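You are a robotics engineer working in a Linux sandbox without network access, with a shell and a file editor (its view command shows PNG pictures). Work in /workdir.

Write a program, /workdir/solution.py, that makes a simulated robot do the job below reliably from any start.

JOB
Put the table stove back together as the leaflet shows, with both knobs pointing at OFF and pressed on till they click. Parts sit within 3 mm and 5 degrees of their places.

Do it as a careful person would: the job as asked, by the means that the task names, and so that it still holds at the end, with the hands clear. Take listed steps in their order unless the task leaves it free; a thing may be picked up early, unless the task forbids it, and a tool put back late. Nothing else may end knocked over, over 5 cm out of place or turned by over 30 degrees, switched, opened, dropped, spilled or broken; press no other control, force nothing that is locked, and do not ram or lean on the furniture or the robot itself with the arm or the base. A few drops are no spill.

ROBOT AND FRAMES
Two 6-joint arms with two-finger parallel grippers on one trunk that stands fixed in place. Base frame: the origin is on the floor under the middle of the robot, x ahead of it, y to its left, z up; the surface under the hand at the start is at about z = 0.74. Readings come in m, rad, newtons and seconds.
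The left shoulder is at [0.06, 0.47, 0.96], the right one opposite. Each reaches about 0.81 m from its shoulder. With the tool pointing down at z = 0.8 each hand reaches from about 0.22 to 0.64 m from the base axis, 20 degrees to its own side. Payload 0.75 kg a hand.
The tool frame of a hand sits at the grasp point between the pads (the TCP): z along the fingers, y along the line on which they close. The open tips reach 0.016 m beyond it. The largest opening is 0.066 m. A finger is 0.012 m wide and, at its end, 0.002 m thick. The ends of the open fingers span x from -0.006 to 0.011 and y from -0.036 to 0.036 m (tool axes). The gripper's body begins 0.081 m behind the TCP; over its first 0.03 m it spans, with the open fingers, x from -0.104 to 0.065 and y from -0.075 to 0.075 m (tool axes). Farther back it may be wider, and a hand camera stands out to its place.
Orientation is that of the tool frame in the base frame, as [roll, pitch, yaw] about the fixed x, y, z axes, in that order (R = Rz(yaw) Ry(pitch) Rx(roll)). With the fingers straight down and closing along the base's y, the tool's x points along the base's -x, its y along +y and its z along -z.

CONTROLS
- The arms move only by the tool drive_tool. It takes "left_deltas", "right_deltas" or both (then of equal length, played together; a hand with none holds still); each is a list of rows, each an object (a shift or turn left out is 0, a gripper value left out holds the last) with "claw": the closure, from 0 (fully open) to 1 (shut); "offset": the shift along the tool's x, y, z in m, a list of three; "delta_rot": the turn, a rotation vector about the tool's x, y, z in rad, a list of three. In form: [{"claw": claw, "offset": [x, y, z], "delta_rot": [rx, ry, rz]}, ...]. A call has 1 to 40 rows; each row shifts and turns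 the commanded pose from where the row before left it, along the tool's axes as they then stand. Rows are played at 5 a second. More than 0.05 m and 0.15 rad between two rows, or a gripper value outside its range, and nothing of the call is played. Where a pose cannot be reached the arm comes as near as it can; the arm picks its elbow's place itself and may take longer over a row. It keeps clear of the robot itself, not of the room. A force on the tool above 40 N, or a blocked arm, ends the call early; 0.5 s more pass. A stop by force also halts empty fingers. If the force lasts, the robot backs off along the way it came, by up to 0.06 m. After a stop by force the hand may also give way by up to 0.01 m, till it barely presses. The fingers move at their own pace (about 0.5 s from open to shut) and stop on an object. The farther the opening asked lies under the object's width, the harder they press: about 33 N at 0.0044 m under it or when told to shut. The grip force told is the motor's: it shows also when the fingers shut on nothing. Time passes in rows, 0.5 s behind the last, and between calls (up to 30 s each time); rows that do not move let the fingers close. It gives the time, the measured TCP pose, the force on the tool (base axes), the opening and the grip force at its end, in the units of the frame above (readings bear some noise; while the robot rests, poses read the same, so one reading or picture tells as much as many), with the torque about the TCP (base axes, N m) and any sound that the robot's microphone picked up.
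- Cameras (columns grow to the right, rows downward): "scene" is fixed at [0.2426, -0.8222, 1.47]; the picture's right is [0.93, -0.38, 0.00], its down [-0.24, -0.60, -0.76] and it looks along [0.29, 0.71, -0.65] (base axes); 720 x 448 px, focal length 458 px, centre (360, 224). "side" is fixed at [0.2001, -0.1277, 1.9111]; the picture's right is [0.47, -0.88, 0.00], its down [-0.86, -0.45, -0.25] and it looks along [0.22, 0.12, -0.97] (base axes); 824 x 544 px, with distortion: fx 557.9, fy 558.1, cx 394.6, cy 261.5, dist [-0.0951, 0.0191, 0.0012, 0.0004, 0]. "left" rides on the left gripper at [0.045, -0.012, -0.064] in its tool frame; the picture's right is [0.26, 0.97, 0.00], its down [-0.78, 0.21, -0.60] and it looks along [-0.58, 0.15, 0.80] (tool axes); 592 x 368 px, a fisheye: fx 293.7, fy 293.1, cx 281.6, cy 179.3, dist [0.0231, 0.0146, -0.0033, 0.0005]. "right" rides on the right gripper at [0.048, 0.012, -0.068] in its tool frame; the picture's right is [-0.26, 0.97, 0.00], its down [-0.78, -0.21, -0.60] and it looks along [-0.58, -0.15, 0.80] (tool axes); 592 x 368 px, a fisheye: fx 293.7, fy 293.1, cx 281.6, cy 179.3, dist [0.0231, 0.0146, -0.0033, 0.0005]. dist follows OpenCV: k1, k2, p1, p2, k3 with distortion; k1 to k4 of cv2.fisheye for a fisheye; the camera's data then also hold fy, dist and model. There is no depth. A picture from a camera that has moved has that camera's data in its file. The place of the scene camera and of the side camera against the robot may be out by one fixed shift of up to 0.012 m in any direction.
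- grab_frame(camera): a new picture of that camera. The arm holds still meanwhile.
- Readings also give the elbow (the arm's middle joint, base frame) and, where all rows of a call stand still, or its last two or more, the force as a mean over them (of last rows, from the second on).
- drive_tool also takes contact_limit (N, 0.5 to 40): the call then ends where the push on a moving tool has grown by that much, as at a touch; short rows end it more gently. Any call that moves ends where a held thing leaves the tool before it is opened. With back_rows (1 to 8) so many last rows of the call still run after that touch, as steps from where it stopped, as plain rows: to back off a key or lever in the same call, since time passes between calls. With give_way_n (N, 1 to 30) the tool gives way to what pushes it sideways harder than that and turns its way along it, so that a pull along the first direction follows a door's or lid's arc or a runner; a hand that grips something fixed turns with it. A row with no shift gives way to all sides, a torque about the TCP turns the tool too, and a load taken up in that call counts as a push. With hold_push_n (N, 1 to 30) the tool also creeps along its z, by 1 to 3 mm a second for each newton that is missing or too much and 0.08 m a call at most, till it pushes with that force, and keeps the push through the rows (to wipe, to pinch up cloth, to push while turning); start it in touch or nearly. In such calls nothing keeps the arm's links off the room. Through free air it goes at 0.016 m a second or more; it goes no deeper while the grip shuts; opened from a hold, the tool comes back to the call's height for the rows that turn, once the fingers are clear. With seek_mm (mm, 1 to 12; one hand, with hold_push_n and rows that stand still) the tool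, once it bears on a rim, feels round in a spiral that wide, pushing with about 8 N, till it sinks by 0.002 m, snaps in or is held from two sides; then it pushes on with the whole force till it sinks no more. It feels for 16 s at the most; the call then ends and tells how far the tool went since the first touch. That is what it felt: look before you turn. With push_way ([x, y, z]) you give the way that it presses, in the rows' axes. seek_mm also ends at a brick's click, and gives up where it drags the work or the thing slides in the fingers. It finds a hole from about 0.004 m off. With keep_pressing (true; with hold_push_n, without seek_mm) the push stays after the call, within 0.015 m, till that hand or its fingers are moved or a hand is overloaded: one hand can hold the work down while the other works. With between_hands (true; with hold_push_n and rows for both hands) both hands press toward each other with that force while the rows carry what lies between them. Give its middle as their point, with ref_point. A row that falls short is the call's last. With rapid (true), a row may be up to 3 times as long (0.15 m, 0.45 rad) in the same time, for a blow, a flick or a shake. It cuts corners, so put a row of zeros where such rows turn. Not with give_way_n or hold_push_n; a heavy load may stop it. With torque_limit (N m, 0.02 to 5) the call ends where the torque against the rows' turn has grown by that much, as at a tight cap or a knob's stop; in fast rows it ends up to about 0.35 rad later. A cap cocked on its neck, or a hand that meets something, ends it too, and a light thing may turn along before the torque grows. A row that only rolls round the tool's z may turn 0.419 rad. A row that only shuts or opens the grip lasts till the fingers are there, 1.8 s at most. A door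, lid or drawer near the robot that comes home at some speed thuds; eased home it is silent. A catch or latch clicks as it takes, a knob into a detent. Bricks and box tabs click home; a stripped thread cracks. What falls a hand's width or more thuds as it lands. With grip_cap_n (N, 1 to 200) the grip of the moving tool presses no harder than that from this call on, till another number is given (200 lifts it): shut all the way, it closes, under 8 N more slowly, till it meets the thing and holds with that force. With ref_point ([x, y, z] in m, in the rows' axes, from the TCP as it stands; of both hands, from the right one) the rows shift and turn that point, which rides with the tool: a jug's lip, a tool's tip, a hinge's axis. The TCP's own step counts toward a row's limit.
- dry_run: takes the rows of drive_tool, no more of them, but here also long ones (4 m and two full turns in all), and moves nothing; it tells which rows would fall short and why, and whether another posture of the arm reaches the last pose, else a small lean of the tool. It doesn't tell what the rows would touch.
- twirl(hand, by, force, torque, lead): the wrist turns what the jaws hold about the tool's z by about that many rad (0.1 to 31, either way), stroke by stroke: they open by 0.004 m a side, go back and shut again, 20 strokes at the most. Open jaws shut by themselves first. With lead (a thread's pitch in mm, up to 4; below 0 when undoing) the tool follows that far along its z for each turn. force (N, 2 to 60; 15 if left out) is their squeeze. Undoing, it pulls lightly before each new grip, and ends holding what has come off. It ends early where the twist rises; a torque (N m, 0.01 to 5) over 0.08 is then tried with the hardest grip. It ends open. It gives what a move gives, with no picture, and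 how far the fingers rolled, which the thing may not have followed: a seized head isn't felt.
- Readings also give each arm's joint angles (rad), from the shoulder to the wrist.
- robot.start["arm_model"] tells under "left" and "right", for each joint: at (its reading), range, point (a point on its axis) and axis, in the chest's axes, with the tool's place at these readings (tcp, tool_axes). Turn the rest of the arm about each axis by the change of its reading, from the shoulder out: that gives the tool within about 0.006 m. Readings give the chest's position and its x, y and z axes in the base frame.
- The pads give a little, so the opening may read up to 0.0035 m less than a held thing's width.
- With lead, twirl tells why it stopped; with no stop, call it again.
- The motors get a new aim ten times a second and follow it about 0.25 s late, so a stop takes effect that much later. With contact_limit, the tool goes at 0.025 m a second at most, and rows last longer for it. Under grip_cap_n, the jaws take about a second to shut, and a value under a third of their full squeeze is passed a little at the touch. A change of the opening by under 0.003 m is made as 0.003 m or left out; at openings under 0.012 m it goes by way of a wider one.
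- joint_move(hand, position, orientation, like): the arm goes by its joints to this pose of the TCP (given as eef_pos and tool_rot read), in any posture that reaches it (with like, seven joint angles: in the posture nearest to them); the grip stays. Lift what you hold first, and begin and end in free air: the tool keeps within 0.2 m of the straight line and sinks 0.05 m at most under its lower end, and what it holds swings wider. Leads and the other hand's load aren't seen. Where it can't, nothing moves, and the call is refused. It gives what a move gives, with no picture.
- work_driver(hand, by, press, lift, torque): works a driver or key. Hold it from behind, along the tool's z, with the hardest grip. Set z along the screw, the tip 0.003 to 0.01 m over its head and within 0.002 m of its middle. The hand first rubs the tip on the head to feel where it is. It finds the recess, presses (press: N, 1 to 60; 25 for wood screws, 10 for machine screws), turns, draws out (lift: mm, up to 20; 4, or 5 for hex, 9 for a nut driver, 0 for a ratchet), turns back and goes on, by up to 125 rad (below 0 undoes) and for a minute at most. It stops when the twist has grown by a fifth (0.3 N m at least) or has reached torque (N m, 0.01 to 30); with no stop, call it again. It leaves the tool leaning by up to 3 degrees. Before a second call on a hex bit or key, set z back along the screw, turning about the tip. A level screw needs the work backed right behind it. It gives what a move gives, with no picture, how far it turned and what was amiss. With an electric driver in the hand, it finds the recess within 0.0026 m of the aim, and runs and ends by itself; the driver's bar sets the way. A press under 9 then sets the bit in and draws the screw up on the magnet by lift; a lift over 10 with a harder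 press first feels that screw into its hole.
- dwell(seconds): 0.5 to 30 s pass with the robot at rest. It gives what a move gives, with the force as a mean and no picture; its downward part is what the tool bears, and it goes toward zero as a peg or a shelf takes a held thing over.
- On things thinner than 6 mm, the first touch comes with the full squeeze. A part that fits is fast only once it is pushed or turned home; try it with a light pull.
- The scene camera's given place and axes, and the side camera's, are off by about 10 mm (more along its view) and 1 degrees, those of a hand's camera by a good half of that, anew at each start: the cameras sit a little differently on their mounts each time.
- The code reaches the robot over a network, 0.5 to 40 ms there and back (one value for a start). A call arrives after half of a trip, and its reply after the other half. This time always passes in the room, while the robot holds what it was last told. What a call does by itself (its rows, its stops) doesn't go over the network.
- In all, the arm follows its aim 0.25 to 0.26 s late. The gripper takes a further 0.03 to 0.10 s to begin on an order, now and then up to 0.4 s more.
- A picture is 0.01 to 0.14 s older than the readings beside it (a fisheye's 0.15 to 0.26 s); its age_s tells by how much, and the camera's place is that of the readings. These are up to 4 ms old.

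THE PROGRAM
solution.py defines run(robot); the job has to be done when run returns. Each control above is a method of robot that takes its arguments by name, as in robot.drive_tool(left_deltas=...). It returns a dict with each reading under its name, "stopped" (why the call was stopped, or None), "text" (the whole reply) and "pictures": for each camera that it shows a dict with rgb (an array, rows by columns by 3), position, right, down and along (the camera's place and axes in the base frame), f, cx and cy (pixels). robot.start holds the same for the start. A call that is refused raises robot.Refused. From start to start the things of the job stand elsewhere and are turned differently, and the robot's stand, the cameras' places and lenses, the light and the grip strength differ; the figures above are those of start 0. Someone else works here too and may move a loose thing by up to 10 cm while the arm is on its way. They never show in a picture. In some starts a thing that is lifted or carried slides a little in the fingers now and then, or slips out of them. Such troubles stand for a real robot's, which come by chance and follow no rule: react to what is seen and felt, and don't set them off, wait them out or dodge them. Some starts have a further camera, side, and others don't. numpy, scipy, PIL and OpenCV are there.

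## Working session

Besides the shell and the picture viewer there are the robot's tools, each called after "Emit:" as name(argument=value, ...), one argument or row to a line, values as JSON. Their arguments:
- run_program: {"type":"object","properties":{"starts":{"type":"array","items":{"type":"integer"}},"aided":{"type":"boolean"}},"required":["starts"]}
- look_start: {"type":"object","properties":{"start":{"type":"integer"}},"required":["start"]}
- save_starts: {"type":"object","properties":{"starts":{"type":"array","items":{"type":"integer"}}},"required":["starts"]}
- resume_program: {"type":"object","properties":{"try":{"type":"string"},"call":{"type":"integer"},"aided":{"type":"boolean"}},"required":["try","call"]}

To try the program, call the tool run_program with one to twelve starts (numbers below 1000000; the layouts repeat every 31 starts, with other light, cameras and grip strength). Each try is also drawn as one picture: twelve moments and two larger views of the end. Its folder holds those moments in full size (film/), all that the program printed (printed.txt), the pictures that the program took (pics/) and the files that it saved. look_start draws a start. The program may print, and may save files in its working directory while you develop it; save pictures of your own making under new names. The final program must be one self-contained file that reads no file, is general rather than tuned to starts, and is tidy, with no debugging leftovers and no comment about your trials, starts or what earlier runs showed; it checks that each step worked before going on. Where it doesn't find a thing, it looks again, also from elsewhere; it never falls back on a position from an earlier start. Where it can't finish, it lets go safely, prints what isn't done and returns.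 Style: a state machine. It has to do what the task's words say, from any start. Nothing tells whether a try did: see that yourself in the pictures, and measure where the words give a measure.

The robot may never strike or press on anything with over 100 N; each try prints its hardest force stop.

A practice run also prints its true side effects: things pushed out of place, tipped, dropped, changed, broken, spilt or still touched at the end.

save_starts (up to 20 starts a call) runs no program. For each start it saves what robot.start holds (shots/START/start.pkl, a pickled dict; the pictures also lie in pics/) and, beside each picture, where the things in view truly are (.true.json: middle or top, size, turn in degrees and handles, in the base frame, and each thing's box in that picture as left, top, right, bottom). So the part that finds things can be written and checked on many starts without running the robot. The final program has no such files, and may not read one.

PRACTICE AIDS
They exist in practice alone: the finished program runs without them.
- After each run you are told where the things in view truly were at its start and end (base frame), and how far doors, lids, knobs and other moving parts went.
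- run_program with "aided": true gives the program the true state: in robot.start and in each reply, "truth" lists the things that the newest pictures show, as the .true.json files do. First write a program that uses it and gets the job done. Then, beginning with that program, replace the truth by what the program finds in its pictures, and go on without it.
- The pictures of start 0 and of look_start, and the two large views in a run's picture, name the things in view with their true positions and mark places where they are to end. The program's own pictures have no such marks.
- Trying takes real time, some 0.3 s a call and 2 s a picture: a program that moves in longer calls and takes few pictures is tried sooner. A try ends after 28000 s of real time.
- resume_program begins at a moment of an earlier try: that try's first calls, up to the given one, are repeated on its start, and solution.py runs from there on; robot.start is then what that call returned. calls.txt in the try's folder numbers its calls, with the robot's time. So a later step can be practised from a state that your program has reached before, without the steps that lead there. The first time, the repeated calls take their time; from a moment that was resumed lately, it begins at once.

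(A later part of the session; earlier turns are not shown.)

```bash
cd /workdir/dev; cat p4_things.py p7_find.py
```

```text
# ---------------------------------------------------------------------------
# The stove and its parts. The stove's frame lies in the middle of its top,
# x pointing to OFF; a part's frame lies in the middle of its foot.
# ---------------------------------------------------------------------------

TABLE_Z, BOARD_Z, STOVE_Z = 0.740, 0.748, 0.808
STOVE_CORNERS = np.array([(-130, -235, 0), (130, -235, 0), (130, 235, 0), (-130, 235, 0)]) * MM
WELLS = {'left': (25.2, 122.4), 'right': (25.2, -122.4)}
SPINDLES = {'left': (-96.8, 33.1), 'right': (-96.8, -33.1)}
JET_RADII = {'left': 7.1, 'right': 9.1}
BOWL_WALL = np.array([(2, 45), (14, 58.5), (18.6, 62)]) * MM  # heights and radii of its inside
LUG = (64.5, 64.5)  # four lugs stand round each well, on its diagonals


def stove_shape(filled=()):
    """filled names the sides whose well has got its bowl."""
    shape = Shape()
    shape.mark(STOVE_CORNERS[:, :2] / MM, 0, (14, 24, 14, 24), ANY)
    for side, (x, y) in SPINDLES.items():
        shape.mark([(-78, y - 1.2), (-55.4, y - 1.2), (-55.4, y + 1.2), (-78, y + 1.2)], 0, (5, 1, 5, 1), DARK)
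        shape.cylinder(2.7, 0, 15.1, 6, BRASS, centre=(x, y), ends=(1,))
        shape.cylinder(JET_RADII[side], -12, 2, 14, BRASS, fillet=1.5, centre=WELLS[side], ends=(1,))
        if side not in filled:
            shape.circle(66.55, -0.45, 48, 1, DARK, DARK, centre=WELLS[side])
    return shape


def jet_shape(side):
    shape = Shape()
    shape.cylinder(JET_RADII[side], -12, 2, 24, BRASS, fillet=1.5, ends=(1,))
    return shape


def bowl_shape():
    shape = Shape()
    shape.circle(75, 18.6, 72, 1, ANY, ANY)
    shape.circle(63.6, 18.6, 56, 1, ANY, ANY, wall=-1)
    shape.circle(20.7, 2, 28, 1, ANY, ANY, wall=-1)
    shape.screens = [(np.zeros(2), 0.075, 0.016, 0.0186), (np.zeros(2), 0.055, 0, 0.016)]
    return shape


def burner_shape(radius):
    shape = Shape()
    shape.cylinder(radius, 30, 41, 40, BRASS, fillet=0.2)
    shape.cylinder(17, 0, 30, 24, ANY, ends=(-1,), fillet=1)
    shape.circle(13.45, 41, 20, 1, ANY, wall=-1)
    shape.paint(BRASS, [((radius + 13.45) / 2, 41, 1), (radius, 35.5, 0), ((radius + 17) / 2, 30, -1)])
    return shape


def cap_shape(radius):
    shape = Shape()
    shape.cylinder(radius, 6.5, 14, 48, DARK, LIGHT, fillet=2, ends=(1,))
    shape.circle(radius, 6.5, 48, -1, DARK, fillet=2)
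    shape.paint(DARK, [(radius - 3, 14, 1), (radius, 10, 0), (radius - 3, 6.5, -1)])
    return shape


def support_shape():
    shape = Shape()
    for facing, z in ((1, 7.1), (-1, 0)):
        shape.circle(87, z, 56, facing, DARK)
        shape.circle(82.1, z, 56, facing, DARK, wall=-1)
    corners = [(37.4, 31.8), (80.9, 26), (80.9, 9), (86.8, 9), (86.8, 34), (83, 38), (37.4, 37)]
    for k in range(4):
        shape.plate(corners, (6, 3, 0, 4, 0, 7, 1), 4.7, k * math.pi / 2, DARK)
    return shape


def knob_shape():
    shape = Shape()
    shape.cylinder(17, 0, 18, 36, DARK, fillet=1.5)
    shape.mark([(2.5, -1.5), (15, -1.5), (15, 1.5), (2.5, 1.5)], 29, (6, 3, 6, 3), LIGHT)
    shape.coarse = len(shape.table)
    shape.circle(17, 16.3, 36, 1, NONE, DARK)
    for end in (1, -1):
        shape.line((14 * end, -3, 29), (14 * end, 3, 29), 5, UP, (end, 0, 0), NONE, DARK)
        shape.line((15.3 * end, -3.5, 29), (15.3 * end, 3.5, 29), 4, UP, (end, 0, 0), DARK, fillet=1)
    shape.paint(DARK, [(12, 18, 1), (17, 9, 0)])
    return shape


PAD = np.array([4.5, 0, 12]) * MM
ALL_TURNS = np.array([pose(axes=rot_z(k * DEG)) for k in range(0, 360, 10)])
TURNS_BETWEEN_LUGS = np.array([pose(axes=rot_z(k * DEG)) for k in range(0, 360, 10) if abs(k % 90 - 45) > 10])


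def tool_axes(heading, lean=0.0, roll=0.0):
    """Fingers down, leaning toward the heading, with the camera under the leaning hand."""
    return rot_z(heading) @ rot_y(-lean) @ rot_x(roll) @ np.diag([-1.0, 1.0, -1.0])


def grasp_at(point, heading, lean, roll=0.0):
    """The tool's pose with its pads at the point."""
    axes = tool_axes(heading, lean, roll)
    return pose(np.array(point) * MM - axes @ PAD, axes)


def leaning_grasps(most, point_at, headings=(0,)):
    """Grasps (the tool as the part is taken, carried and set down, and a cost) that lean more and more."""
    grasps = []
    for heading, lean in itertools.product(headings, np.arange(0, most + 1, 5) * DEG):
        grasp = grasp_at(point_at(lean), heading, lean)
        grasps.append((grasp, grasp, grasp, 0.3 * lean + 0.6 * lean ** 2))
    return grasps


def upturned_grasps(height):
    """Grasps on the rim of a part that lies upside down, with the camera under the leaning hand or over it."""
    grasps = []
    for lean in span(60 * DEG, 5 * DEG):
        point = 0, 0, 1 + 4 * math.cos(lean) + 5 * abs(math.sin(lean))
        grasp = pose([0, 0, height * MM], rot_y(math.pi)) @ grasp_at(point, 0, lean)
        grasps.append((grasp, grasp, grasp, 0.6 * lean ** 2))
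    return grasps


def bowl_grasps():
    """One finger deep inside the wall and one under the flange: the bowl hangs between three points."""
    grasps = []
    for side, take, give in itertools.product((1, -1), (25, 30), (30, 35, 40)):
        stages = ((-60 - 0.04 * take, 9.1 + 0.1 * take, take), (-59.7, 13.4, 52.5), (-61, 13.5, give))
        tools = [grasp_at((0, y, z), (1 - side) * math.pi / 2, 0, side * roll * DEG) for y, z, roll in stages]
        grasps.append((*tools, 0.02 * (take - 25) + 0.02 * abs(give - 35)))
    return grasps


class Kind:
    """What is known of a kind of part (sizes in mm).

    profile: the radii and heights of its hull. tilts: the ways in which it rests, in degrees.
    repeat: the turn about its axis that leaves it the same, 0 where it is round.
    widths: the openings at which it is held. opening: the opening with which the hand goes over it.
    mouth, seat: the heights of its foot over the stove where it first meets it and where it is home.
    righted: the tilts at which it may be let go when it is turned over from upside down."""

    def __init__(self, name, shape, profile, tilts, repeat, grasps, widths, opening, mouth, seat, righted=()):
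        self.name, self.family, self.shape, self.profile = name, name.split()[-1], shape, np.array(profile) * MM
        self.radius, self.height = self.profile.max(0)
        self.hull = np.array([rot_z(k * math.pi / 6) @ [r, 0, z] for r, z in self.profile for k in range(12)])
        self.middle = self.height / 2 * UP
        self.tilts, self.repeat = np.array(tilts) * DEG, repeat * DEG
        self.turns = ALL_TURNS[::repeat // 10 or 1]
        self.takes, self.holds, self.gives, self.costs = (np.array(column) for column in zip(*grasps))
        self.widths, self.opening = np.array(widths) * MM, opening * MM
        self.mouth, self.seat, self.righted = mouth * MM, seat * MM, np.array(righted) * DEG

    def resting(self, spot, axes):
        """The part's frame when it rests so turned, its middle over a spot on a level face."""
        place = pose(spot - axes @ self.middle * [1, 1, 0], axes)
        return shifted(place, -(self.hull @ axes[2]).min() * UP)

    def postures(self, spot, slants=None):
        """The part over a spot, at each of the slants (a heading and a tilt) or else in all the ways that it rests."""
        slants = slants or [(heading, tilt) for tilt in self.tilts
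                            for heading in np.arange(0, 360, 20 if 0 < tilt < 3 else 360) * DEG]
        yaws = np.arange(0, self.repeat, 15 * DEG) if self.repeat else [0]
        return [self.resting(spot, rot_z(way) @ rot_y(tilt) @ rot_z(yaw)) for way, tilt in slants for yaw in yaws]


def burner_kind(size, radius):
    lying = math.atan2(30, radius - 17) / DEG
    return Kind(size + ' burner', burner_shape(radius), [(17, 0), (radius, 30), (radius, 41)],
                (0, 16, lying - 14, lying, 180), 0, leaning_grasps(90, lambda lean: (0, 0, 35.5)) + upturned_grasps(41),
                (2 * radius - 4, 2 * radius + 1.5), 66, 2.5, -23, (lying,))


def cap_kind(size, radius):
    return Kind(size + ' cap', cap_shape(radius), [(12, 0), (radius, 6.5), (radius, 14)],
                (0, math.atan2(6.5, radius - 11) / DEG), 0,
                leaning_grasps(65, lambda lean: (0, 0, 7 + 4 * math.cos(lean) + 5 * math.sin(lean)))
                + upturned_grasps(14), (2 * radius - 4, 2 * radius + 1.5), 66, 17.8, 11, (55, 65, 72))


BOWL = Kind('drip bowl', bowl_shape(), [(45, 0), (75, 16.6), (75, 18.6)], (0,), 0,
            bowl_grasps(), (0.6, 15), 22, 10, -16.6)
BURNERS = {'left': burner_kind('small', 23), 'right': burner_kind('large', 29)}
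CAPS = {'left': cap_kind('small', 23), 'right': cap_kind('large', 29)}
CAP_OVER = pose([0, 0, 0.0205], rot_y(math.pi))
SUPPORT = Kind('pan support', support_shape(), [(87, 0), (87, 38)], (0,), 90,
               leaning_grasps(60, lambda lean: (-48, 0, 33)), (2.5, 7), 26, 8, 0)
KNOB = Kind('knob', knob_shape(), [(17, 0), (17, 29)], (0,), 360,
            leaning_grasps(45, lambda lean: (0, 0, 22.3 + 4 * math.cos(lean) + 5 * math.sin(lean)), (0, math.pi)),
            (6, 11), 26, 16, 1.5)


class Part:
    """A part, the side on which it belongs, and its place in the room (None while that is unknown)."""

    def __init__(self, kind, side):
        self.kind, self.side = kind, side
        self.place, self.score, self.last_seen = None, 0, None
        self.seated, self.clicked, self.centred = False, False, kind is not BOWL
        self.tries, self.failures, self.pushes = 0, [], []

    def __str__(self):
        return f'{self.side} {self.kind.name}'

    def start(self):
        """The part's frame for a grasp: level if it is nearly so, and, if it is round, with a level y axis."""
        axes = self.place[:3, :3]
        tilted = norm(axes[:2, 2]) > math.sin(7 * DEG)
        if self.kind.radius < 0.04 and not tilted:
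            axes = swing(axes[:, 2], np.sign(axes[2, 2]) * UP) @ axes
        if not self.kind.repeat:
            axes = swing(UP, axes[:, 2]) @ rot_z(math.atan2(axes[1, 2], axes[0, 2]) if tilted else 0)
        top = self.kind.height * UP
        return pose(apply(self.place, top) - axes @ top, axes)

    def seat(self, stove):
        x, y = (SPINDLES if self.kind is KNOB else WELLS)[self.side]
        return stove @ pose((x * MM, y * MM, self.kind.seat), rot_z(45 * DEG if self.kind is SUPPORT else 0))

    def sits(self, stove, slack=0.0045):
        """Whether the part, as last seen, is in its seat."""
        if self.place is None:
            return False
        seen = inverse(self.seat(stove)) @ self.place
        off = apply(seen, self.kind.height * UP) - self.kind.height * UP
        turned = abs(wrap(yaw_of(seen), self.kind.repeat)) if self.kind.repeat else 0
        return (norm(off[:2]) < slack and abs(off[2]) < 0.0048 and turned < 4.5 * DEG
                and tilt_of(seen) < (2.5 if self.kind.radius > 0.04 else 8) * DEG)

    def judge(self, stove):
        """Settles whether the part is seated. A pan support that is slightly off may be standing on a lug."""
        slack = 0.0023 if self.kind is SUPPORT and self.tries < 3 else 0.0045
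        self.seated = self.sits(stove, slack) and (self.clicked or self.kind is not KNOB)


def parts_in_order():
    steps = dict.fromkeys(WELLS, BOWL), BURNERS, CAPS, dict.fromkeys(WELLS, SUPPORT), dict.fromkeys(SPINDLES, KNOB)
    return [Part(kind, side) for step in steps for side, kind in step.items()]


# ---------------------------------------------------------------------------
# Finding the stove, and the arms' errors from pictures of it
# ---------------------------------------------------------------------------

def search_stove(view, shape, guess, reach, turn):
    """The best fit of the stove within that reach and turn of a guess."""
    step = max(0.005, reach / 30)
    places = grid(guess, span(reach, step), span(reach, step), yaws=span(turn, 2.5 * DEG))
    outline = [column[::2] for column in shape.outline(view, guess)]
    starts = peaks(places, view.scan(outline, places, 4), 5, 0.012)
    fits = [fit([view], shape, place, 0.03, 0.07, (16, 12, 9, 7, 5, 3, 2, 2)) for place in starts]
    return max(fits, key=lambda found: found.met, default=Fit(guess))


def level_stove(views, shape, guesses):
    """The level stove, near one of the guesses, that suits the views best."""
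    fits = [fit(views, shape, pose([*guess[:2, 3], STOVE_Z], rot_z(yaw_of(guess))), (0.01, 0.01, 0.0002),
                (0.0002, 0.0002, 0.03), (8, 6, 4, 3, 2)) for guess in guesses]
    best = max(fits, key=lambda found: found.met * (found.quality > 0.55))
    return best.place if best.quality > 0.55 else guesses[0]


def calibrate(arms, sightings, stove):
    """Sets the arms' errors so that all sightings (arm, joints, stove from the camera, its information)
    agree on one level stove, and gives that stove."""
    size = len(ERROR_SIZES)
    state = np.concatenate([arm.errors for arm in arms] + [stove[:2, 3], [yaw_of(stove)]])
    stiffness = np.concatenate([1 / ERROR_SIZES ** 2 for _ in arms] + [np.zeros(3)])

    def adopt(values):
        for k, arm in enumerate(arms):
            arm.set_errors(values[k * size:(k + 1) * size])
        place = pose([*values[-3:-1], STOVE_Z], rot_z(values[-1]))
        return place, np.array([difference(place, arm.tool_at(joints) @ arm.mount @ seen)
                                for arm, joints, seen, _ in sightings])

    floor = np.diag([0.0004 ** 2] * 3 + [0.001 ** 2] * 3)
    weights = np.array([np.linalg.inv(0.5 * np.linalg.inv(sighting[3] + np.eye(6)) + floor) for sighting in sightings])
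    trust = np.ones(len(sightings))
    for _ in range(5):
        misses = adopt(state)[1]
        gains = np.stack([adopt(state + 1e-6 * e)[1] - misses for e in np.eye(len(state))], -1) / 1e-6
        weighted = gains.swapaxes(1, 2) @ weights * trust[:, None, None]
        state = state - np.linalg.solve((weighted @ gains).sum(0) + np.diag(stiffness + 1e-6),
                                        (weighted @ misses[..., None]).sum(0)[:, 0] + stiffness * state)
        stove, misses = adopt(state)
        squares = np.einsum('ni,nij,nj->n', misses, weights, misses)
        trust = 1 / (1 + squares / 40)
    return stove


# ---------------------------------------------------------------------------
# Finding the parts
# ---------------------------------------------------------------------------

def likely_places(views, shape, guesses, reach, step, rises=(0,)):
    """Places round the guesses, with their quick scores in the views."""
    places, scores = [], []
    for guess in guesses:
        places.append(grid(guess, span(reach, step), span(reach, step), rises))
        scores.append(np.zeros(len(places[-1])))
        for view in views:
            blur = min(max(round(0.6 * step * view.focal[0] / norm(guess[:3, 3] - view.camera[:3, 3])), 1.5), 4)
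            outline = shape.outline(view, guess)
            outline = [column[::1 + len(column) // 70] for column in outline]
            scores[-1] += np.maximum(view.scan(outline, places[-1], blur), 0) * view.tint(shape, places[-1])
    return np.concatenate(places), np.concatenate(scores)


def best_fit(views, shape, guesses, reach, step, rises=(0,), shift=0.004, turn=0.08):
    """The best fit of the shape within that reach of one of the guesses."""
    places, scores = likely_places(views, shape, guesses, reach, step, rises)
    each = len(places) // len(guesses)
    tops = sorted((first + scores[first:first + each].argmax() for first in range(0, len(places), each)),
                  key=lambda k: -scores[k])
    starts = list(places[tops[:3]]) + peaks(places, scores, 3, 2 * step)[1:]
    fits = [fit(views, shape, start, shift, turn, (7, 5, 4, 3, 2, 2)) for start in starts]
    for found in fits:
        found.score *= np.mean([view.tint(shape, found.place[None]) for view in views])
    strains = [8 * abs(found.place[2, 3] - start[2, 3]) + 0.2 * norm(found.place[:3, 2] - start[:3, 2])
               for found, start in zip(fits, starts)]
    return fits[np.argmax([found.score - strain for found, strain in zip(fits, strains)])]


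def ground(stove, point):
    """The spot under a point, on the stove or else between table and board."""
    x, y, _ = apply(inverse(stove), point)
    return np.array([*point[:2], STOVE_Z if abs(x) < 0.13 and abs(y) < 0.235 else (TABLE_Z + BOARD_Z) / 2])


def seeing(views, kind, place):
    """The views that show most of a part at that place, the nearest first."""
    hull = apply(place, kind.hull)
    distances = [norm(view.camera[:3, 3] - place[:3, 3]) for view in views]
    return [views[k] for k in np.argsort(distances)
            if distances[k] < 0.42 and views[k].sees(views[k].project(hull)).mean() > 0.5][:3]


def sightings(views, kind, stove):
    """The fits of a kind of part on and round the stove, wherever the views may show one."""
    tile, found = 0.06, []
    spots = [ground(stove, place[:3, 3]) for place in grid(stove, span(0.6, tile), span(0.6, tile))]
    spots = [spot for spot in spots if min(norm((spot - shoulder)[:2]) for shoulder in SHOULDERS.values()) < 0.82
             and 0.18 < spot[0] and abs(apply(inverse(stove), spot)[1]) < 0.62]
    for view in views:
        guesses = [pose(spot) for spot in spots if seeing([view], kind, pose(spot))]
        if not guesses:
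            continue
        for seed in peaks(*likely_places([view], kind.shape, guesses, tile / 2, 0.004), 3, 1.2 * kind.radius):
            if all(norm((seed[:3, 3] - other.place[:3, 3])[:2]) > 0.012 or other.score < 0.6 for other in found):
                postures, around = kind.postures(seed[:3, 3]), 0.021 if len(kind.tilts) > 1 else 0.009
                first = best_fit([view], kind.shape, postures, around, 0.003, turn=0.15)
                if first.score > 0.4:
                    found.append(closer_fit(seeing(views, kind, first.place) or [view], kind, stove, first.place))
    return found


def closer_fit(views, kind, stove, guess):
    """The best fit of a part close to a guess, resting in whichever way."""
    spot, upturned = ground(stove, apply(guess, kind.middle)), kind.family == 'cap' and tilt_of(guess) > 90 * DEG
    guesses = [guess] + ([kind.resting(spot, rot_y(math.pi))] if upturned else kind.postures(spot))
    found = best_fit(views, kind.shape, guesses, 0.008, 0.002, (-0.003, 0.003), 0.005, 0.12)
    if kind is SUPPORT:
        turned = [found.place @ pose(axes=rot_z(yaw)) for yaw in np.arange(0, kind.repeat, 2 * DEG)]
        found = max(found, best_fit(views, kind.shape, turned, 0, 0.002), key=lambda found: found.score)
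    return found


def leaning_fit(views, kind, stove, point):
    """The best fit of a wide part that has fallen near the point, and leans on the side of the stove."""
    x, y, _ = apply(inverse(stove), point)
    spot = ground(stove, apply(stove, [x, math.copysign(0.27, y), 0]))
    headings = yaw_of(stove) + math.copysign(90 * DEG, y) + span(45 * DEG, 15 * DEG)
    guesses = kind.postures(spot, list(itertools.product(headings, np.arange(15, 56, 5) * DEG)))
    return closer_fit(views, kind, stove, best_fit(views, kind.shape, guesses, 0.04, 0.004, turn=0.15).place)


def side_up(view, kind, place):
    """The place, but upside down for a cap that shows the rim of its spigot: a sharp edge on much of a circle."""
    if kind.family != 'cap' or tilt_of(place) > 90 * DEG:
        return place
    over, spokes = place @ CAP_OVER, np.array([rot_z(k * math.pi / 48)[:, 0] for k in range(96)])
    face = np.zeros(view.clear.shape, np.uint8)
    border = view.project(apply(over, (kind.radius - 0.0025) * spokes + 0.0065 * UP))
    cv2.fillConvexPoly(face, np.rint(border).astype(np.int32), 1)
    shades = np.where(face & view.clear, np.log(view.image.mean(-1) + 10), np.nan).astype(np.float32)
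    across = span(2, 0.5)
    rings = (11.7 + across[:, None, None]) * MM * spokes
    pixels = view.project(carried(grid(over, span(0.004, 0.0005), span(0.004, 0.0005)), rings.reshape(-1, 3)))
    arcs = cv2.remap(shades, pixels.astype(np.float32), None, cv2.INTER_LINEAR).reshape(-1, len(across), 12, 8).mean(-1)
    smooth = np.vander(across, 3)
    sharpness = np.nan_to_num((arcs - smooth @ np.linalg.pinv(smooth) @ arcs).std(1))
    note(f'  spigot {np.sort(sharpness)[:, 7].max() * 100:.2f}')  #dbg
    return over if np.sort(sharpness)[:, 7].max() > 0.02 else place


def fit_in_hand(view, kind, tool, held):
    """The best fit of a held part, which may have slid down, swung or shifted along the pads since it was seen."""
    expected, best, most = tool @ inverse(held), None, -math.inf
    swings, turn = ((0,), 0.015) if kind.family in ('cap', 'knob') else ((0, -8, 8, -18, 18), 0.035)
    droops, shift, doubt = ((0, -5, 5), 0.002, 5) if kind is BOWL else ((0,), 0.0013, 10)
    asides = {BOWL: (0, -5, 5, -10, 10), KNOB: (0, -4, 4)}.get(kind, (0,))
    for slide, swung, droop, aside in itertools.product((0, 3, 6, 10), swings, droops, asides):
        slip = pose(PAD + [aside * MM, 0, 0], rot_x(droop * DEG) @ rot_y(swung * DEG)) @ pose(-PAD)
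        start = shifted(tool @ slip @ inverse(held), -slide * MM * UP)
        found = fit([view], kind.shape, start, shift, turn, (7, 5, 3, 2))
        step = difference(expected @ pose(kind.middle), found.place @ pose(kind.middle))
        worth = found.score - doubt * norm(step[:3]) - 0.25 * norm(step[3:5])
        if worth > most:
            best, most = found, worth
    return best


def bowl_offset(view, part, stove):
    """How far a bowl in its well is from the jet's axis, or None where the view does not show both."""
    def near(shape, place, rise, turn):
        return max((fit([view], shape, start, (0.003, 0.003, rise), turn, (5, 4, 3, 2, 2))
                    for start in grid(place, span(0.002, 0.002), span(0.002, 0.002))), key=lambda found: found.met)

    bowl = near(BOWL.shape, part.seat(stove), 0.0015, 0.002)
    jet = near(jet_shape(part.side), pose(bowl.place[:3, 3] - BOWL.seat * UP), 1e-5, 1e-5)
    note(f'  bowl q{bowl.quality:.2f}/{bowl.met} jet q{jet.quality:.2f}/{jet.met}', (bowl.place[:3, 3] - jet.place[:3, 3])[:2] * 1000, (jet.place[:3, 3] + BOWL.seat * UP - part.seat(stove)[:3, 3]) * 1000, true_of(JOB[0], view, BOWL, part.seat(stove))); keep(view, BOWL, bowl.place, 'bowl')  #dbg
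    if bowl.quality > 0.5 and jet.quality > 0.5 and jet.met > 7:
        return (bowl.place[:3, 3] - jet.place[:3, 3]) * [1, 1, 0]
    return None


def overlap(kind, place, other):
    """Whether a part of that kind at that place would stand where another part stands."""
    if other.place is None or other.seated and kind.family != other.kind.family:
        return False
    apart = norm((apply(place, kind.middle) - apply(other.place, other.kind.middle))[:2])
    if SUPPORT in (kind, other.kind) and min(kind.radius, other.kind.radius) < 0.04:
        return False
    return apart < 0.7 * (kind.radius + other.kind.radius)
```

```bash
cd /workdir/dev; cat p8_job.py
```

```text
# ---------------------------------------------------------------------------
# The job, as a state machine: each state is a method that returns the next
# ---------------------------------------------------------------------------

# Looks: the aim in the stove's frame (mm) on the left side, heading and lean (degrees), distance (mm)
CALIBRATION_LOOKS = [(-60, 60, -20, 0, 300), (-45, 80, -60, 20, 240), (-35, 80, 5, 30, 220), (-20, 110, -95, 25, 320),
                     (-110, 60, -10, 15, 340)]
SURVEY_LOOKS = [(-195, 50, -30, 5, 250), (-200, 170, 10, 0, 250), (-200, 290, -10, 0, 270), (-140, 420, 0, 0, 320),
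                (70, 420, 0, 10, 310)]
STOVE_LOOKS = [(10, 120, -30, 15, 230), (-80, 45, -30, 15, 210)]
SLACK = np.array([0.9, 0.9, 1.5, 25, 25, 30]) * 0.001
NO_LOAD = np.zeros((0, 3))
FIRM_TOUCH = 15
MOST_TRIES, MOST_TROUBLES = 8, 40


class Hindered(Exception):
    """A move could not be made."""


class Job:
    def __init__(self, robot):
        self.robot, self.room = robot, Room()
        self.arms = [Arm(robot, name) for name in SHOULDERS]
        self.part = self.plan = self.arm = None
        self.held = self.taken_at = self.target = None
        self.stove_doubted = self.stove_checked = False
        self.troubles = self.inspections = 0

    def run(self):
        state = self.calibrate
        while state:
            note(state.__name__, self.part)  #dbg
            try:
                state = state()
            except (Hindered, self.robot.Refused) as trouble:
                print(f'{self.part or "looking"}: {trouble}')
                note('  TROUBLE', trouble)  #dbg
                self.troubles += 1
                if state == self.finish:
                    return
                if self.troubles > MOST_TROUBLES:
                    state = self.finish
                else:
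                    state = self.let_down if state == self.put_back else self.recover

    # -- Moving and looking

    def travel(self, arm, target):
        """Takes a hand to the target through free air, with the other hand at its home."""
        other = self.arms[1 - self.arms.index(arm)]
        if target is not arm.home and norm(other.tool[:3, 3] - other.home[:3, 3]) > 0.03:
            self.travel(other, other.home)
        holding = arm is self.arm and self.held is not None
        route = self.room.route(arm, target, apply(inverse(self.held), self.part.kind.hull) if holding else NO_LOAD)
        if route is None:
            raise Hindered('no clear way')
        for joints in route:
            if abs(joints - arm.joints).max() > 0.04 and not arm.sweep(joints):
                raise Hindered(arm.reply['stopped'])
        self.glide(arm, target)

    @staticmethod
    def glide(arm, target, pace=0.012):
        if not arm.glide(target, pace):
            raise Hindered(arm.reply['stopped'] or 'out of reach')

    def look_at(self, arm, aim, heading, lean, distance):
        """A view of a point, or None where the arm cannot get one."""
        tool = self.room.gaze(arm, aim, heading, lean, distance)
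        if tool is None:
            return None
        self.travel(arm, tool)
        return arm.look()

    def look_round(self, arm, looks, height):
        side = 1 if arm.name == 'left' else -1
        for x, y, heading, lean, distance in looks:
            aim = apply(self.room.stove, [x * MM, side * y * MM, height - STOVE_Z])
            view = self.look_at(arm, aim, side * heading * DEG, lean * DEG, distance * MM)
            if view:
                yield view

    def nearest_arm(self, point):
        return min(self.arms, key=lambda arm: norm(point - SHOULDERS[arm.name]))

    def stove_shape(self):
        return stove_shape([part.side for part in self.room.parts if part.kind is BOWL and part.seated])

    def covers(self):
        return [(part.kind.shape, part.place) for part in self.room.parts if part.seated and part.kind is not BOWL]

    def offset_in(self, view, near):
        """By how much the view shows the stove, near a point, away from where it is known to be."""
        stove = self.room.stove
        view.covers += self.covers()
        found = fit([view], self.stove_shape(), stove, 0.0013, 0.004)
        offset = apply(found.place @ inverse(stove), near) - near
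        note(f'  stove q{found.quality:.2f}/{found.met}', offset * 1000); keep(view, None, found.place, 'stove')  #dbg
        self.stove_doubted = found.quality < 0.6 or norm(offset) > 0.003
        return offset if found.quality > 0.55 else np.zeros(3)

    def adopt(self, fits, wanted):
        """Gives the best of the fits (kind, fit) to those of the wanted parts that have no place yet."""
        for kind, found in sorted(fits, key=lambda pair: -pair[1].score):
            part = next((part for part in wanted if part.kind is kind and part.place is None), None)
            if part is None:
                continue
            failed_there = sum(norm(found.place[:3, 3] - spot) < 0.02 for spot, _ in part.failures)
            if found.score < 0.53 + 0.06 * failed_there:
                continue
            rivals = [other for other in self.room.parts if overlap(kind, found.place, other)]
            if all(not other.seated and other not in wanted and other.score < found.score + 0.03 for other in rivals):
                for other in rivals:
                    other.place = None
                part.place, part.score = found.place, found.score
                note_fit(self, part, found, 'adopt')  #dbg
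        for left, right in zip(self.room.parts[::2], self.room.parts[1::2]):
            if left.kind is right.kind and not left.seated and not right.seated:
                aside = [0 if part.place is None else apply(inverse(self.room.stove), part.place[:3, 3])[1]
                         for part in (left, right)]
                if aside[0] < aside[1]:
                    left.place, right.place, left.score, right.score = right.place, left.place, right.score, left.score

    def holds(self):
        low, high = self.part.kind.widths
        return low < self.arm.opening < high

    def look_at_load(self):
        """Measures how the part sits in the fingers, and gives the view."""
        kind, view, tool = self.part.kind, self.arm.look(), self.arm.tool
        if not self.holds():
            raise Hindered('it slipped out')
        found = fit_in_hand(view, kind, tool, self.held)
        note(f'  load w {self.arm.opening*1000:.1f} q{found.quality:.2f}/{found.met}', difference(inverse(self.held) @ pose(kind.middle), inverse(tool) @ found.place @ pose(kind.middle))[:5] * 1000, true_of(self, view, kind, found.place)); keep(view, kind, found.place, 'load')  #dbg
        if found.quality > 0.5:
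            self.held = inverse(found.place) @ tool
        view.covers = [(kind.shape, tool @ inverse(self.held))]
        return view

    def lift_height(self):
        """How far the part has to rise from where it lay to be free of what stands beside it."""
        hull = apply(shifted(self.taken_at, 0.035 * UP) @ inverse(self.held), self.part.kind.hull)
        return 0.095 if self.part.kind is BOWL or self.room.gaps(hull, self.part) < 0.008 else 0.035

    # -- States

    def calibrate(self):
        """Finds the stove, and from pictures of it how far arms and cameras are from their readings."""
        shape, seen = stove_shape(), []

        def sight(arm, view, reach, turn):
            found = search_stove(view, shape, self.room.stove, reach, turn)
            note('  stove', arm.name, f'{found.quality:.2f}/{found.met}', quiet=True)  #dbg
            if found.quality > 0.6 and found.met > 60:
                seen.append((arm, view.joints, inverse(view.camera) @ found.place, found.information))
                self.room.stove = calibrate(self.arms, seen, found.place if len(seen) == 1 else self.room.stove)

        views = {arm: [arm.view_of(self.robot.start)] for arm in self.arms}
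        for arm in self.arms:
            arm.find_mount(views[arm])
            sight(arm, views[arm][0], 0.2, 15 * DEG)
        for arm in self.arms:
            for k, look in enumerate(CALIBRATION_LOOKS):
                arm.grip(0.033 if k in (0, 2) else FULL_OPENING)
                for view in self.look_round(arm, [look], STOVE_Z if seen else STOVE_Z + 0.08):
                    views[arm].append(view)
                    if k in (0, 4):
                        arm.find_mount(views[arm])
                    sight(arm, view, *((0.05, 7 * DEG) if seen else (0.2, 15 * DEG)))
        if min(sum(sighting[0] is arm for sighting in seen) for arm in self.arms) < 2:
            print('the stove was not found')
            return self.finish
        self.room.stove_known = True
        return self.survey

    def survey(self):
        """Finds the loose parts."""
        views = [view for arm in reversed(self.arms) for view in self.look_round(arm, SURVEY_LOOKS, BOARD_Z)]
        stove, parts = self.room.stove, self.room.parts
        kinds = list({part.kind: None for part in parts})
        self.adopt([(kind, found) for kind in kinds for found in sightings(views, kind, stove)], parts)
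        return self.choose

    def check_stove(self):
        """Finds the stove anew with a free hand's camera, in case it has been moved."""
        holding, shape, old = self.held is not None, self.stove_shape(), self.room.stove
        arm = next(arm for arm in self.arms if (arm is self.arm) != holding)
        arm.grip(FULL_OPENING)
        views = list(self.look_round(arm, CALIBRATION_LOOKS[2:], STOVE_Z))
        for view in views:
            view.covers = self.covers()
        guesses = [old] + [search_stove(view, shape, old, 0.11, 15 * DEG).place for view in views]
        stove = level_stove(views, shape, guesses)
        note('  stove now', difference(old, stove) * 1000)  #dbg
        self.stove_doubted, self.stove_checked = False, True
        if abs(apply(inverse(old) @ stove, STOVE_CORNERS) - STOVE_CORNERS).max() > 0.0035:
            self.room.move_stove(stove)
            self.plan.goal = stove @ inverse(old) @ self.plan.goal
            if not holding:
                self.part.place, self.part.seated = None, False
        return self.carry if holding else self.choose

    def choose(self):
        """Takes up the first step of the leaflet that is not done."""
        self.part = next((part for part in self.room.parts if not (part.seated and part.centred)), None)
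        if self.part is None:
            return self.inspect if self.inspections < 3 else self.finish
        self.part.tries += 1
        if self.part.seated:
            self.part.centred = self.part.tries > MOST_TRIES
            return self.check_bowl
        if self.part.tries > MOST_TRIES:
            return self.finish
        return self.find if self.part.place is None else self.approach

    def find(self):
        """Looks for the part: first where it was last seen, then all over the table."""
        part, stove = self.part, self.room.stove
        own = next(arm for arm in self.arms if arm.name == part.side)

        def looks():
            if part.last_seen is not None:
                arm = self.nearest_arm(part.last_seen)
                arm.grip(FULL_OPENING)
                spot = ground(stove, part.last_seen)
                x, y, _ = spot - SHOULDERS[arm.name]
                for turn in (-35, 35):
                    yield self.look_at(arm, spot, math.atan2(y, x) + turn * DEG, 10 * DEG, 0.25)
            for arm in sorted(self.arms, key=lambda arm: arm is not own):
                arm.grip(FULL_OPENING)
                yield from self.look_round(arm, SURVEY_LOOKS, BOARD_Z)
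                yield from self.look_round(arm, STOVE_LOOKS, STOVE_Z)

        views = []
        for view in filter(None, looks()):
            views.append(view)
            if len(views) >= 2:
                fits = sightings(views[-2:], part.kind, stove)
                fits.append(best_fit(views[-2:], part.kind.shape, [part.seat(stove)], 0.006, 0.002, (-0.002, 0.002)))
                if len(views) == 2 and part.last_seen is not None and part.kind in (BOWL, SUPPORT):
                    fits.append(leaning_fit(views, part.kind, stove, part.last_seen))
                self.adopt([(part.kind, found) for found in fits], [part])
                if part.place is not None:
                    part.judge(stove)
                    return self.choose if part.seated else self.approach
        return self.choose

    def approach(self):
        """Brings a hand before the part and looks at it from there, till plan and picture agree."""
        part, near = self.part, None
        if part.kind is BOWL and norm((part.place - part.seat(self.room.stove))[:3, 3]) < 0.025:
            return self.slide_bowl
        for _ in range(4):
            part.last_seen = apply(part.place, part.kind.middle)
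            self.plan = plan = self.room.plan(self.arms, part, near)
            if plan is None:
                note('  NO PLAN')  #dbg
                break
            arm, tool = plan.arm, plan.start @ plan.take
            note(f'  plan {arm.name} cost {plan.cost:.2f} lean {tilt_of(-tool)/DEG:.0f}>{tilt_of(-plan.goal@plan.give)/DEG:.0f} final {plan.final}')  #dbg
            if near is not None and arm is self.arm and (abs(difference(near, tool)) < [0.02] * 3 + [0.3] * 3).all():
                return self.take
            self.arm, near = arm, tool
            arm.grip(part.kind.opening)
            before, top = tool @ pose([0, 0, -0.035]), apply(part.place, part.kind.hull)[:, 2].max()
            self.travel(arm, shifted(before, max(top + 0.038 - before[2, 3], 0.012) * UP))
            view = arm.look()
            found = closer_fit([view], part.kind, self.room.stove, part.place)
            note_fit(self, part, found, 'pre')  #dbg
            if not found.convincing:
                part.failures.append((part.place[:3, 3], tool))
                break
            part.place = side_up(view, part.kind, found.place)
        part.place = None
        return self.choose

    def take(self):
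        """Closes the fingers on the part and lifts it."""
        part, plan, arm = self.part, self.plan, self.arm
        tool = plan.start @ plan.take
        part.failures.append((part.place[:3, 3], tool))
        self.glide(arm, tool @ BACK)
        arm.settle(tool @ BACK, PAD, 1.4 * SLACK, 4)
        self.glide(arm, tool, 0.005)
        if norm(arm.miss(tool, PAD, arm.joints)[:3]) > 0.008:
            raise Hindered('the fingers met something')
        arm.settle(tool, PAD, 1.3 * SLACK, 5)
        miss = arm.miss(tool, PAD, arm.joints)[:3] * 1000  #dbg
        arm.grip(0)
        note(f'  closed {arm.opening*1000:.1f} {arm.squeeze:.0f}', miss)  #dbg
        if not self.holds():
            raise Hindered('the grip missed')
        part.failures.pop()
        step = difference(plan.take @ pose(PAD), inverse(plan.start) @ arm.tool @ pose(PAD))
        as_met = nudged(plan.hold @ pose(PAD), step * [1, 0, 1, 0, 1, 0]) @ pose(-PAD)
        self.held = plan.hold if part.kind is BOWL else as_met
        self.taken_at, self.stove_checked, arm.sounds = arm.tool, False, ''
        if part.kind is KNOB and part.sits(self.room.stove):
            return self.press
        part.place, part.clicked = None, False
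        self.glide(arm, shifted(arm.tool, 0.012 * UP), 0.003)
        self.glide(arm, shifted(arm.tool, self.lift_height() * UP), 0.008)
        self.look_at_load()
        return self.carry

    def carry(self):
        """Carries the part to above its goal, and measures part and goal in one picture."""
        kind, plan, arm = self.part.kind, self.plan, self.arm
        tool = plan.goal @ (plan.give if kind is BOWL else self.held)
        lowest = apply(tool @ inverse(self.held), kind.hull)[:, 2].min()
        self.travel(arm, shifted(tool, (plan.mouth + 0.018 - lowest) * UP))
        self.target = shifted(plan.goal, self.offset_in(self.look_at_load(), plan.goal[:3, 3]))
        if self.stove_doubted and not self.stove_checked:
            return self.check_stove
        return self.lay_bowl if kind is BOWL else self.set_down

    def lay_bowl(self):
        """Lands the far edge of the hanging bowl behind the well, and lowers the near edge."""
        arm = self.arm
        tool = self.target @ self.plan.give
        hanging, pads = tool @ inverse(self.held), apply(tool, PAD)
        level = pose(pads, swing(hanging[:3, 2], UP)) @ pose(-pads) @ hanging
        onward = unit((level[:3, 3] - pads) * [1, 1, 0])
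        far, goal = BOWL.radius * onward - BOWL.seat * UP, self.target[:3, 3] - 0.002 * onward
        landing = shifted(tool, goal + far - apply(hanging @ inverse(level), level[:3, 3] + far))
        ending = shifted(tool, goal - level[:3, 3] + 0.018 * UP)
        self.glide(arm, shifted(landing, 0.008 * UP), 0.008)
        arm.settle(shifted(landing, 0.008 * UP), PAD, 2 * SLACK, 3)
        self.glide(arm, landing, 0.004)
        self.glide(arm, ending, 0.005)
        arm.settle(ending, PAD, 2 * SLACK, 2)
        note('  end miss', arm.miss(ending, PAD, arm.joints)[:3] * 1000, f'w {arm.opening*1000:.1f}', 'far', self.room.stove[:3, :3].T @ onward)  #dbg
        self.part.place, self.held = self.target, None
        o = f'  release F {arm.force}'  #dbg
        arm.grip(0.026)
        o += f' {arm.force}'  #dbg
        self.glide(arm, shifted(arm.tool, 0.002 * UP - 0.014 * onward), 0.003)
        note(o, arm.force)  #dbg
        return self.withdraw

    def set_down(self):
        """Lowers the part to its goal; where it stands on a rim, feels for the hole."""
        kind, plan, arm = self.part.kind, self.plan, self.arm
        tool, foot = self.target @ self.held, inverse(self.held)[:3, 3]
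        over = shifted(tool, (plan.mouth + 0.003 - plan.goal[2, 3]) * UP)
        self.glide(arm, over, 0.005)
        arm.settle(over, foot, SLACK)
        o = f'  down {arm.miss(over, foot, arm.joints)[:3]*1000}'  #dbg

        def height():
            return -arm.miss(tool, foot, arm.joints)[2]

        stalls = 0
        while height() > 0.0025 and stalls < 2:
            before = height()
            self.glide(arm, shifted(tool, max(before - 0.005, 0.0005) * UP), 0.002)
            stalls = stalls + (2 if arm.force[2] > FIRM_TOUCH else 1) if before - height() < 0.001 else 0
            m = arm.miss(tool, foot, arm.joints) * -1000; o += f' ({m[0]:.1f},{m[1]:.1f},{m[2]:.1f})F{arm.force[2]:.0f}'  #dbg
        note(o)  #dbg
        standing = 0.008 if kind is KNOB else 0.0045
        if height() > standing and plan.final and kind is not SUPPORT:
            arm.seek(8)
            note('  sought', arm.miss(tool, foot, arm.joints)[:3] * -1000, arm.force)  #dbg
        if not self.holds():
            raise Hindered('it slipped out')
        if height() > standing:
            return self.lift_off
        if kind is KNOB and plan.final:
            return self.press
        if arm.force[2] < FIRM_TOUCH:
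            arm.settle(shifted(tool, (max(height(), 0) + 0.0005) * UP), foot, SLACK * [1, 1, 1.3, 1, 1, 1], 6)
        note('  rest', arm.miss(tool, foot, arm.joints)[:3] * -1000)  #dbg
        return self.let_go

    def press(self):
        """Presses the knob on till it clicks."""
        arm, part, strain = self.arm, self.part, 0
        while True:
            part.clicked |= 'snap' in arm.sounds or 'click' in arm.sounds
            if part.clicked or strain > 0.045 or arm.force[2] > 31:
                break
            before = arm.tool
            self.glide(arm, shifted(before, -0.004 * UP), 0.003)
            strain += max(0.004 - (before[2, 3] - arm.tool[2, 3]), 0.001)
        note('  press', arm.force, f'{strain * 1000:.0f}', part.clicked)  #dbg
        self.glide(arm, shifted(arm.tool, strain * UP), 0.004)
        return self.let_go if part.clicked else self.lift_off

    def lift_off(self):
        """Lifts a part that has not gone home, to aim it anew or, now and then, to take it anew."""
        self.glide(self.arm, shifted(self.arm.tool, 0.018 * UP), 0.004)
        self.part.tries += 1
        return self.carry if self.part.tries % 4 else self.put_back

    def let_go(self):
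        self.part.place, self.held = self.arm.tool @ inverse(self.held), None
        self.arm.grip(self.part.kind.opening)
        return self.withdraw

    def withdraw(self):
        """Draws the hand back, and sees whether the part sits in its place."""
        part, stove, arm = self.part, self.room.stove, self.arm
        part.last_seen = part.place[:3, 3]
        self.glide(arm, shifted(arm.tool @ pose([0, 0, -0.012]), 0.008 * UP), 0.004)
        self.glide(arm, shifted(arm.tool @ pose([0, 0, -0.025]), 0.012 * UP), 0.008)
        arm.grip(FULL_OPENING)
        view = arm.look()
        guesses = [part.place, pose(part.seat(stove)[:3, 3], self.plan.goal[:3, :3])][:1 + self.plan.final]
        found = best_fit([view], part.kind.shape, guesses, 0.006, 0.0015, (-0.002, 0.002), 0.003, 0.05)
        view.covers = [(part.kind.shape, found.place)] * (part.kind is not BOWL)
        part.seated = part.kind is BOWL
        found.place = shifted(side_up(view, part.kind, found.place), -self.offset_in(view, part.last_seen))
        note_after(self, view, found)  #dbg
        part.place, part.score = found.place if found.convincing else None, found.score
        part.judge(stove)
        if part.kind is BOWL and not part.seated:
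            part.place = None
        return self.check_stove if self.stove_doubted else self.choose

    def slide_bowl(self):
        """Presses on the raised side of a bowl that is wedged in its well, and slides it home."""
        part, seat = self.part, self.part.seat(self.room.stove)
        self.arm = arm = self.nearest_arm(seat[:3, 3])
        flange = 0.070 * unit((part.place - seat)[:3, 3] * [1, 1, 0]) + BOWL.height * UP
        end = seat[:3, 3] + flange
        tools = pokes(arm, end)
        tool = tools[self.room.hand_cost(arm, tools, part).argmin()]
        start = shifted(tool, part.place[:3, 3] + swing(UP, part.place[:3, 2]) @ flange - end)
        note('  slide', (part.place - seat)[:3, 3] * 1000, (start - tool)[:3, 3] * 1000, f'lean {tilt_of(-tool)/DEG:.0f}')  #dbg
        arm.grip(0)
        self.travel(arm, shifted(start, 0.03 * UP))
        self.glide(arm, shifted(start, 0.004 * UP), 0.006)
        arm.settle(shifted(start, 0.004 * UP), PAD, 2 * SLACK, 3)
        self.glide(arm, shifted(start, -0.005 * UP), 0.002)
        note('  slid', arm.miss(start, PAD, arm.joints)[:3] * -1000, arm.force)  #dbg
        self.glide(arm, shifted(tool, -0.002 * UP), 0.002)
        note('  slid', arm.miss(tool, PAD, arm.joints)[:3] * -1000, arm.force)  #dbg
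        self.glide(arm, shifted(arm.tool, 0.03 * UP), 0.006)
        part.place, part.last_seen = None, end - flange
        return self.choose

    def check_bowl(self):
        """The bowl has play in its well: sees whether it has to be pushed to the middle."""
        part, stove = self.part, self.room.stove
        jet = part.seat(stove)[:3, 3] - BOWL.seat * UP
        self.arm = arm = self.nearest_arm(jet)
        arm.grip(FULL_OPENING)
        x, y, _ = jet - SHOULDERS[arm.name]
        views = (self.look_at(arm, jet, math.atan2(y, x) + turn * DEG, 20 * DEG, 0.17) for turn in (0, 35, -35))
        offsets = (bowl_offset(view, part, stove) for view in views if view)
        offset = next((offset for offset in offsets if offset is not None), None)
        if offset is not None and norm(offset) > 0.0015 and len(part.pushes) < MOST_TRIES:
            push = self.room.push(arm, part, offset)
            if push:
                part.pushes.append(push)
                return self.push_bowl
        if offset is None or norm(offset) > 0.003:
            print(f'the {part} may lie off the middle of its well')
        part.centred = True
        return self.choose

    def push_bowl(self):
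        """Pushes the bowl from inside with the shut fingers: farther after a short push, less after a long one."""
        part, arm = self.part, self.arm
        seat, (way, tool) = part.seat(self.room.stove), part.pushes[-1]
        aim = 0.0008 * sum(first @ second for (first, _), (second, _) in zip(part.pushes, part.pushes[1:])) - 0.0009
        arm.grip(0)
        self.travel(arm, shifted(tool, 0.03 * UP - 0.012 * way))
        self.glide(arm, shifted(tool, -0.012 * way), 0.008)
        arm.settle(shifted(tool, -0.009 * way), PAD, 2 * SLACK, 3)
        o = f'  pushing {aim * 1000:.1f}'  #dbg
        for step in range(8):
            short = aim - driven_to(arm.tool, seat, way)
            o += f' {driven_to(arm.tool, seat, way) * 1000:.1f}'  #dbg
            if short < 0.0011:
                break
            self.glide(arm, shifted(tool, (aim - 0.35 * min(short, 0.009) + 0.0004 * step) * way), 0.002)
        note(o, arm.miss(tool, PAD, arm.joints)[:3] * -1000)  #dbg
        self.glide(arm, shifted(tool, -0.012 * way), 0.005)
        self.glide(arm, shifted(tool, 0.03 * UP - 0.012 * way), 0.008)
        return self.check_bowl

    def recover(self):
        """After a hindered move or a lost grip: frees the hand, and has the part looked for anew."""
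        if self.held is not None and self.holds():
            return self.put_back
        if self.held is not None:
            self.part.last_seen, self.held = apply(self.arm.tool, PAD), None
        for arm in self.arms:
            if arm.tool[2, 3] < 0.9:
                if self.part and arm.opening > 0.0005:
                    arm.grip(max(arm.opening, self.part.kind.opening))
                arm.glide(shifted(arm.tool @ pose([0, 0, -0.02]), 0.03 * UP), 0.008)
        if self.part is None:
            return self.survey if self.room.stove_known else self.calibrate
        if not self.part.seated:
            self.part.place = None
        return self.choose

    def put_back(self):
        """Takes the part back to where it came from."""
        self.glide(self.arm, shifted(self.arm.tool, 0.02 * UP), 0.005)
        self.travel(self.arm, shifted(self.taken_at, self.lift_height() * UP))
        return self.let_down

    def let_down(self):
        """Lowers the part till it is borne, and opens the fingers."""
        arm = self.arm
        for _ in range(60):
            before = arm.tool
            if not arm.glide(shifted(before, -0.006 * UP), 0.004) or arm.force[2] > 9 or before[2, 3] < TABLE_Z + 0.02:
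                break
        self.part.last_seen, self.held = apply(arm.tool, PAD), None
        return self.recover

    def inspect(self):
        """Looks the stove over, and has whatever is no longer in its place done again."""
        self.inspections += 1
        for arm in self.arms:
            arm.grip(FULL_OPENING)
            views = list(self.look_round(arm, STOVE_LOOKS, STOVE_Z))
            for part in self.room.parts[4:]:
                shown = seeing(views, part.kind, part.place) if part.side == arm.name else []
                if shown:
                    found = best_fit(shown, part.kind.shape, [part.place], 0.004, 0.002, shift=0.003, turn=0.04)
                    note_fit(self, part, found, 'inspect')  #dbg
                    part.place = found.place if found.score > 0.25 else None
                    if not part.sits(self.room.stove, 0.006):
                        part.seated, part.place = False, None
        return self.finish if all(part.seated for part in self.room.parts) else self.choose

    def finish(self):
        """Tells what is not done, lets go, and takes the hands away."""
        for part in self.room.parts:
            if not part.seated:
                print(f'not done: the {part} is not in its place')
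        if self.held is not None:
            self.let_down()
            self.recover()
        for arm in self.arms:
            self.travel(arm, arm.home)


def run(robot):
    Job(robot).run()
```

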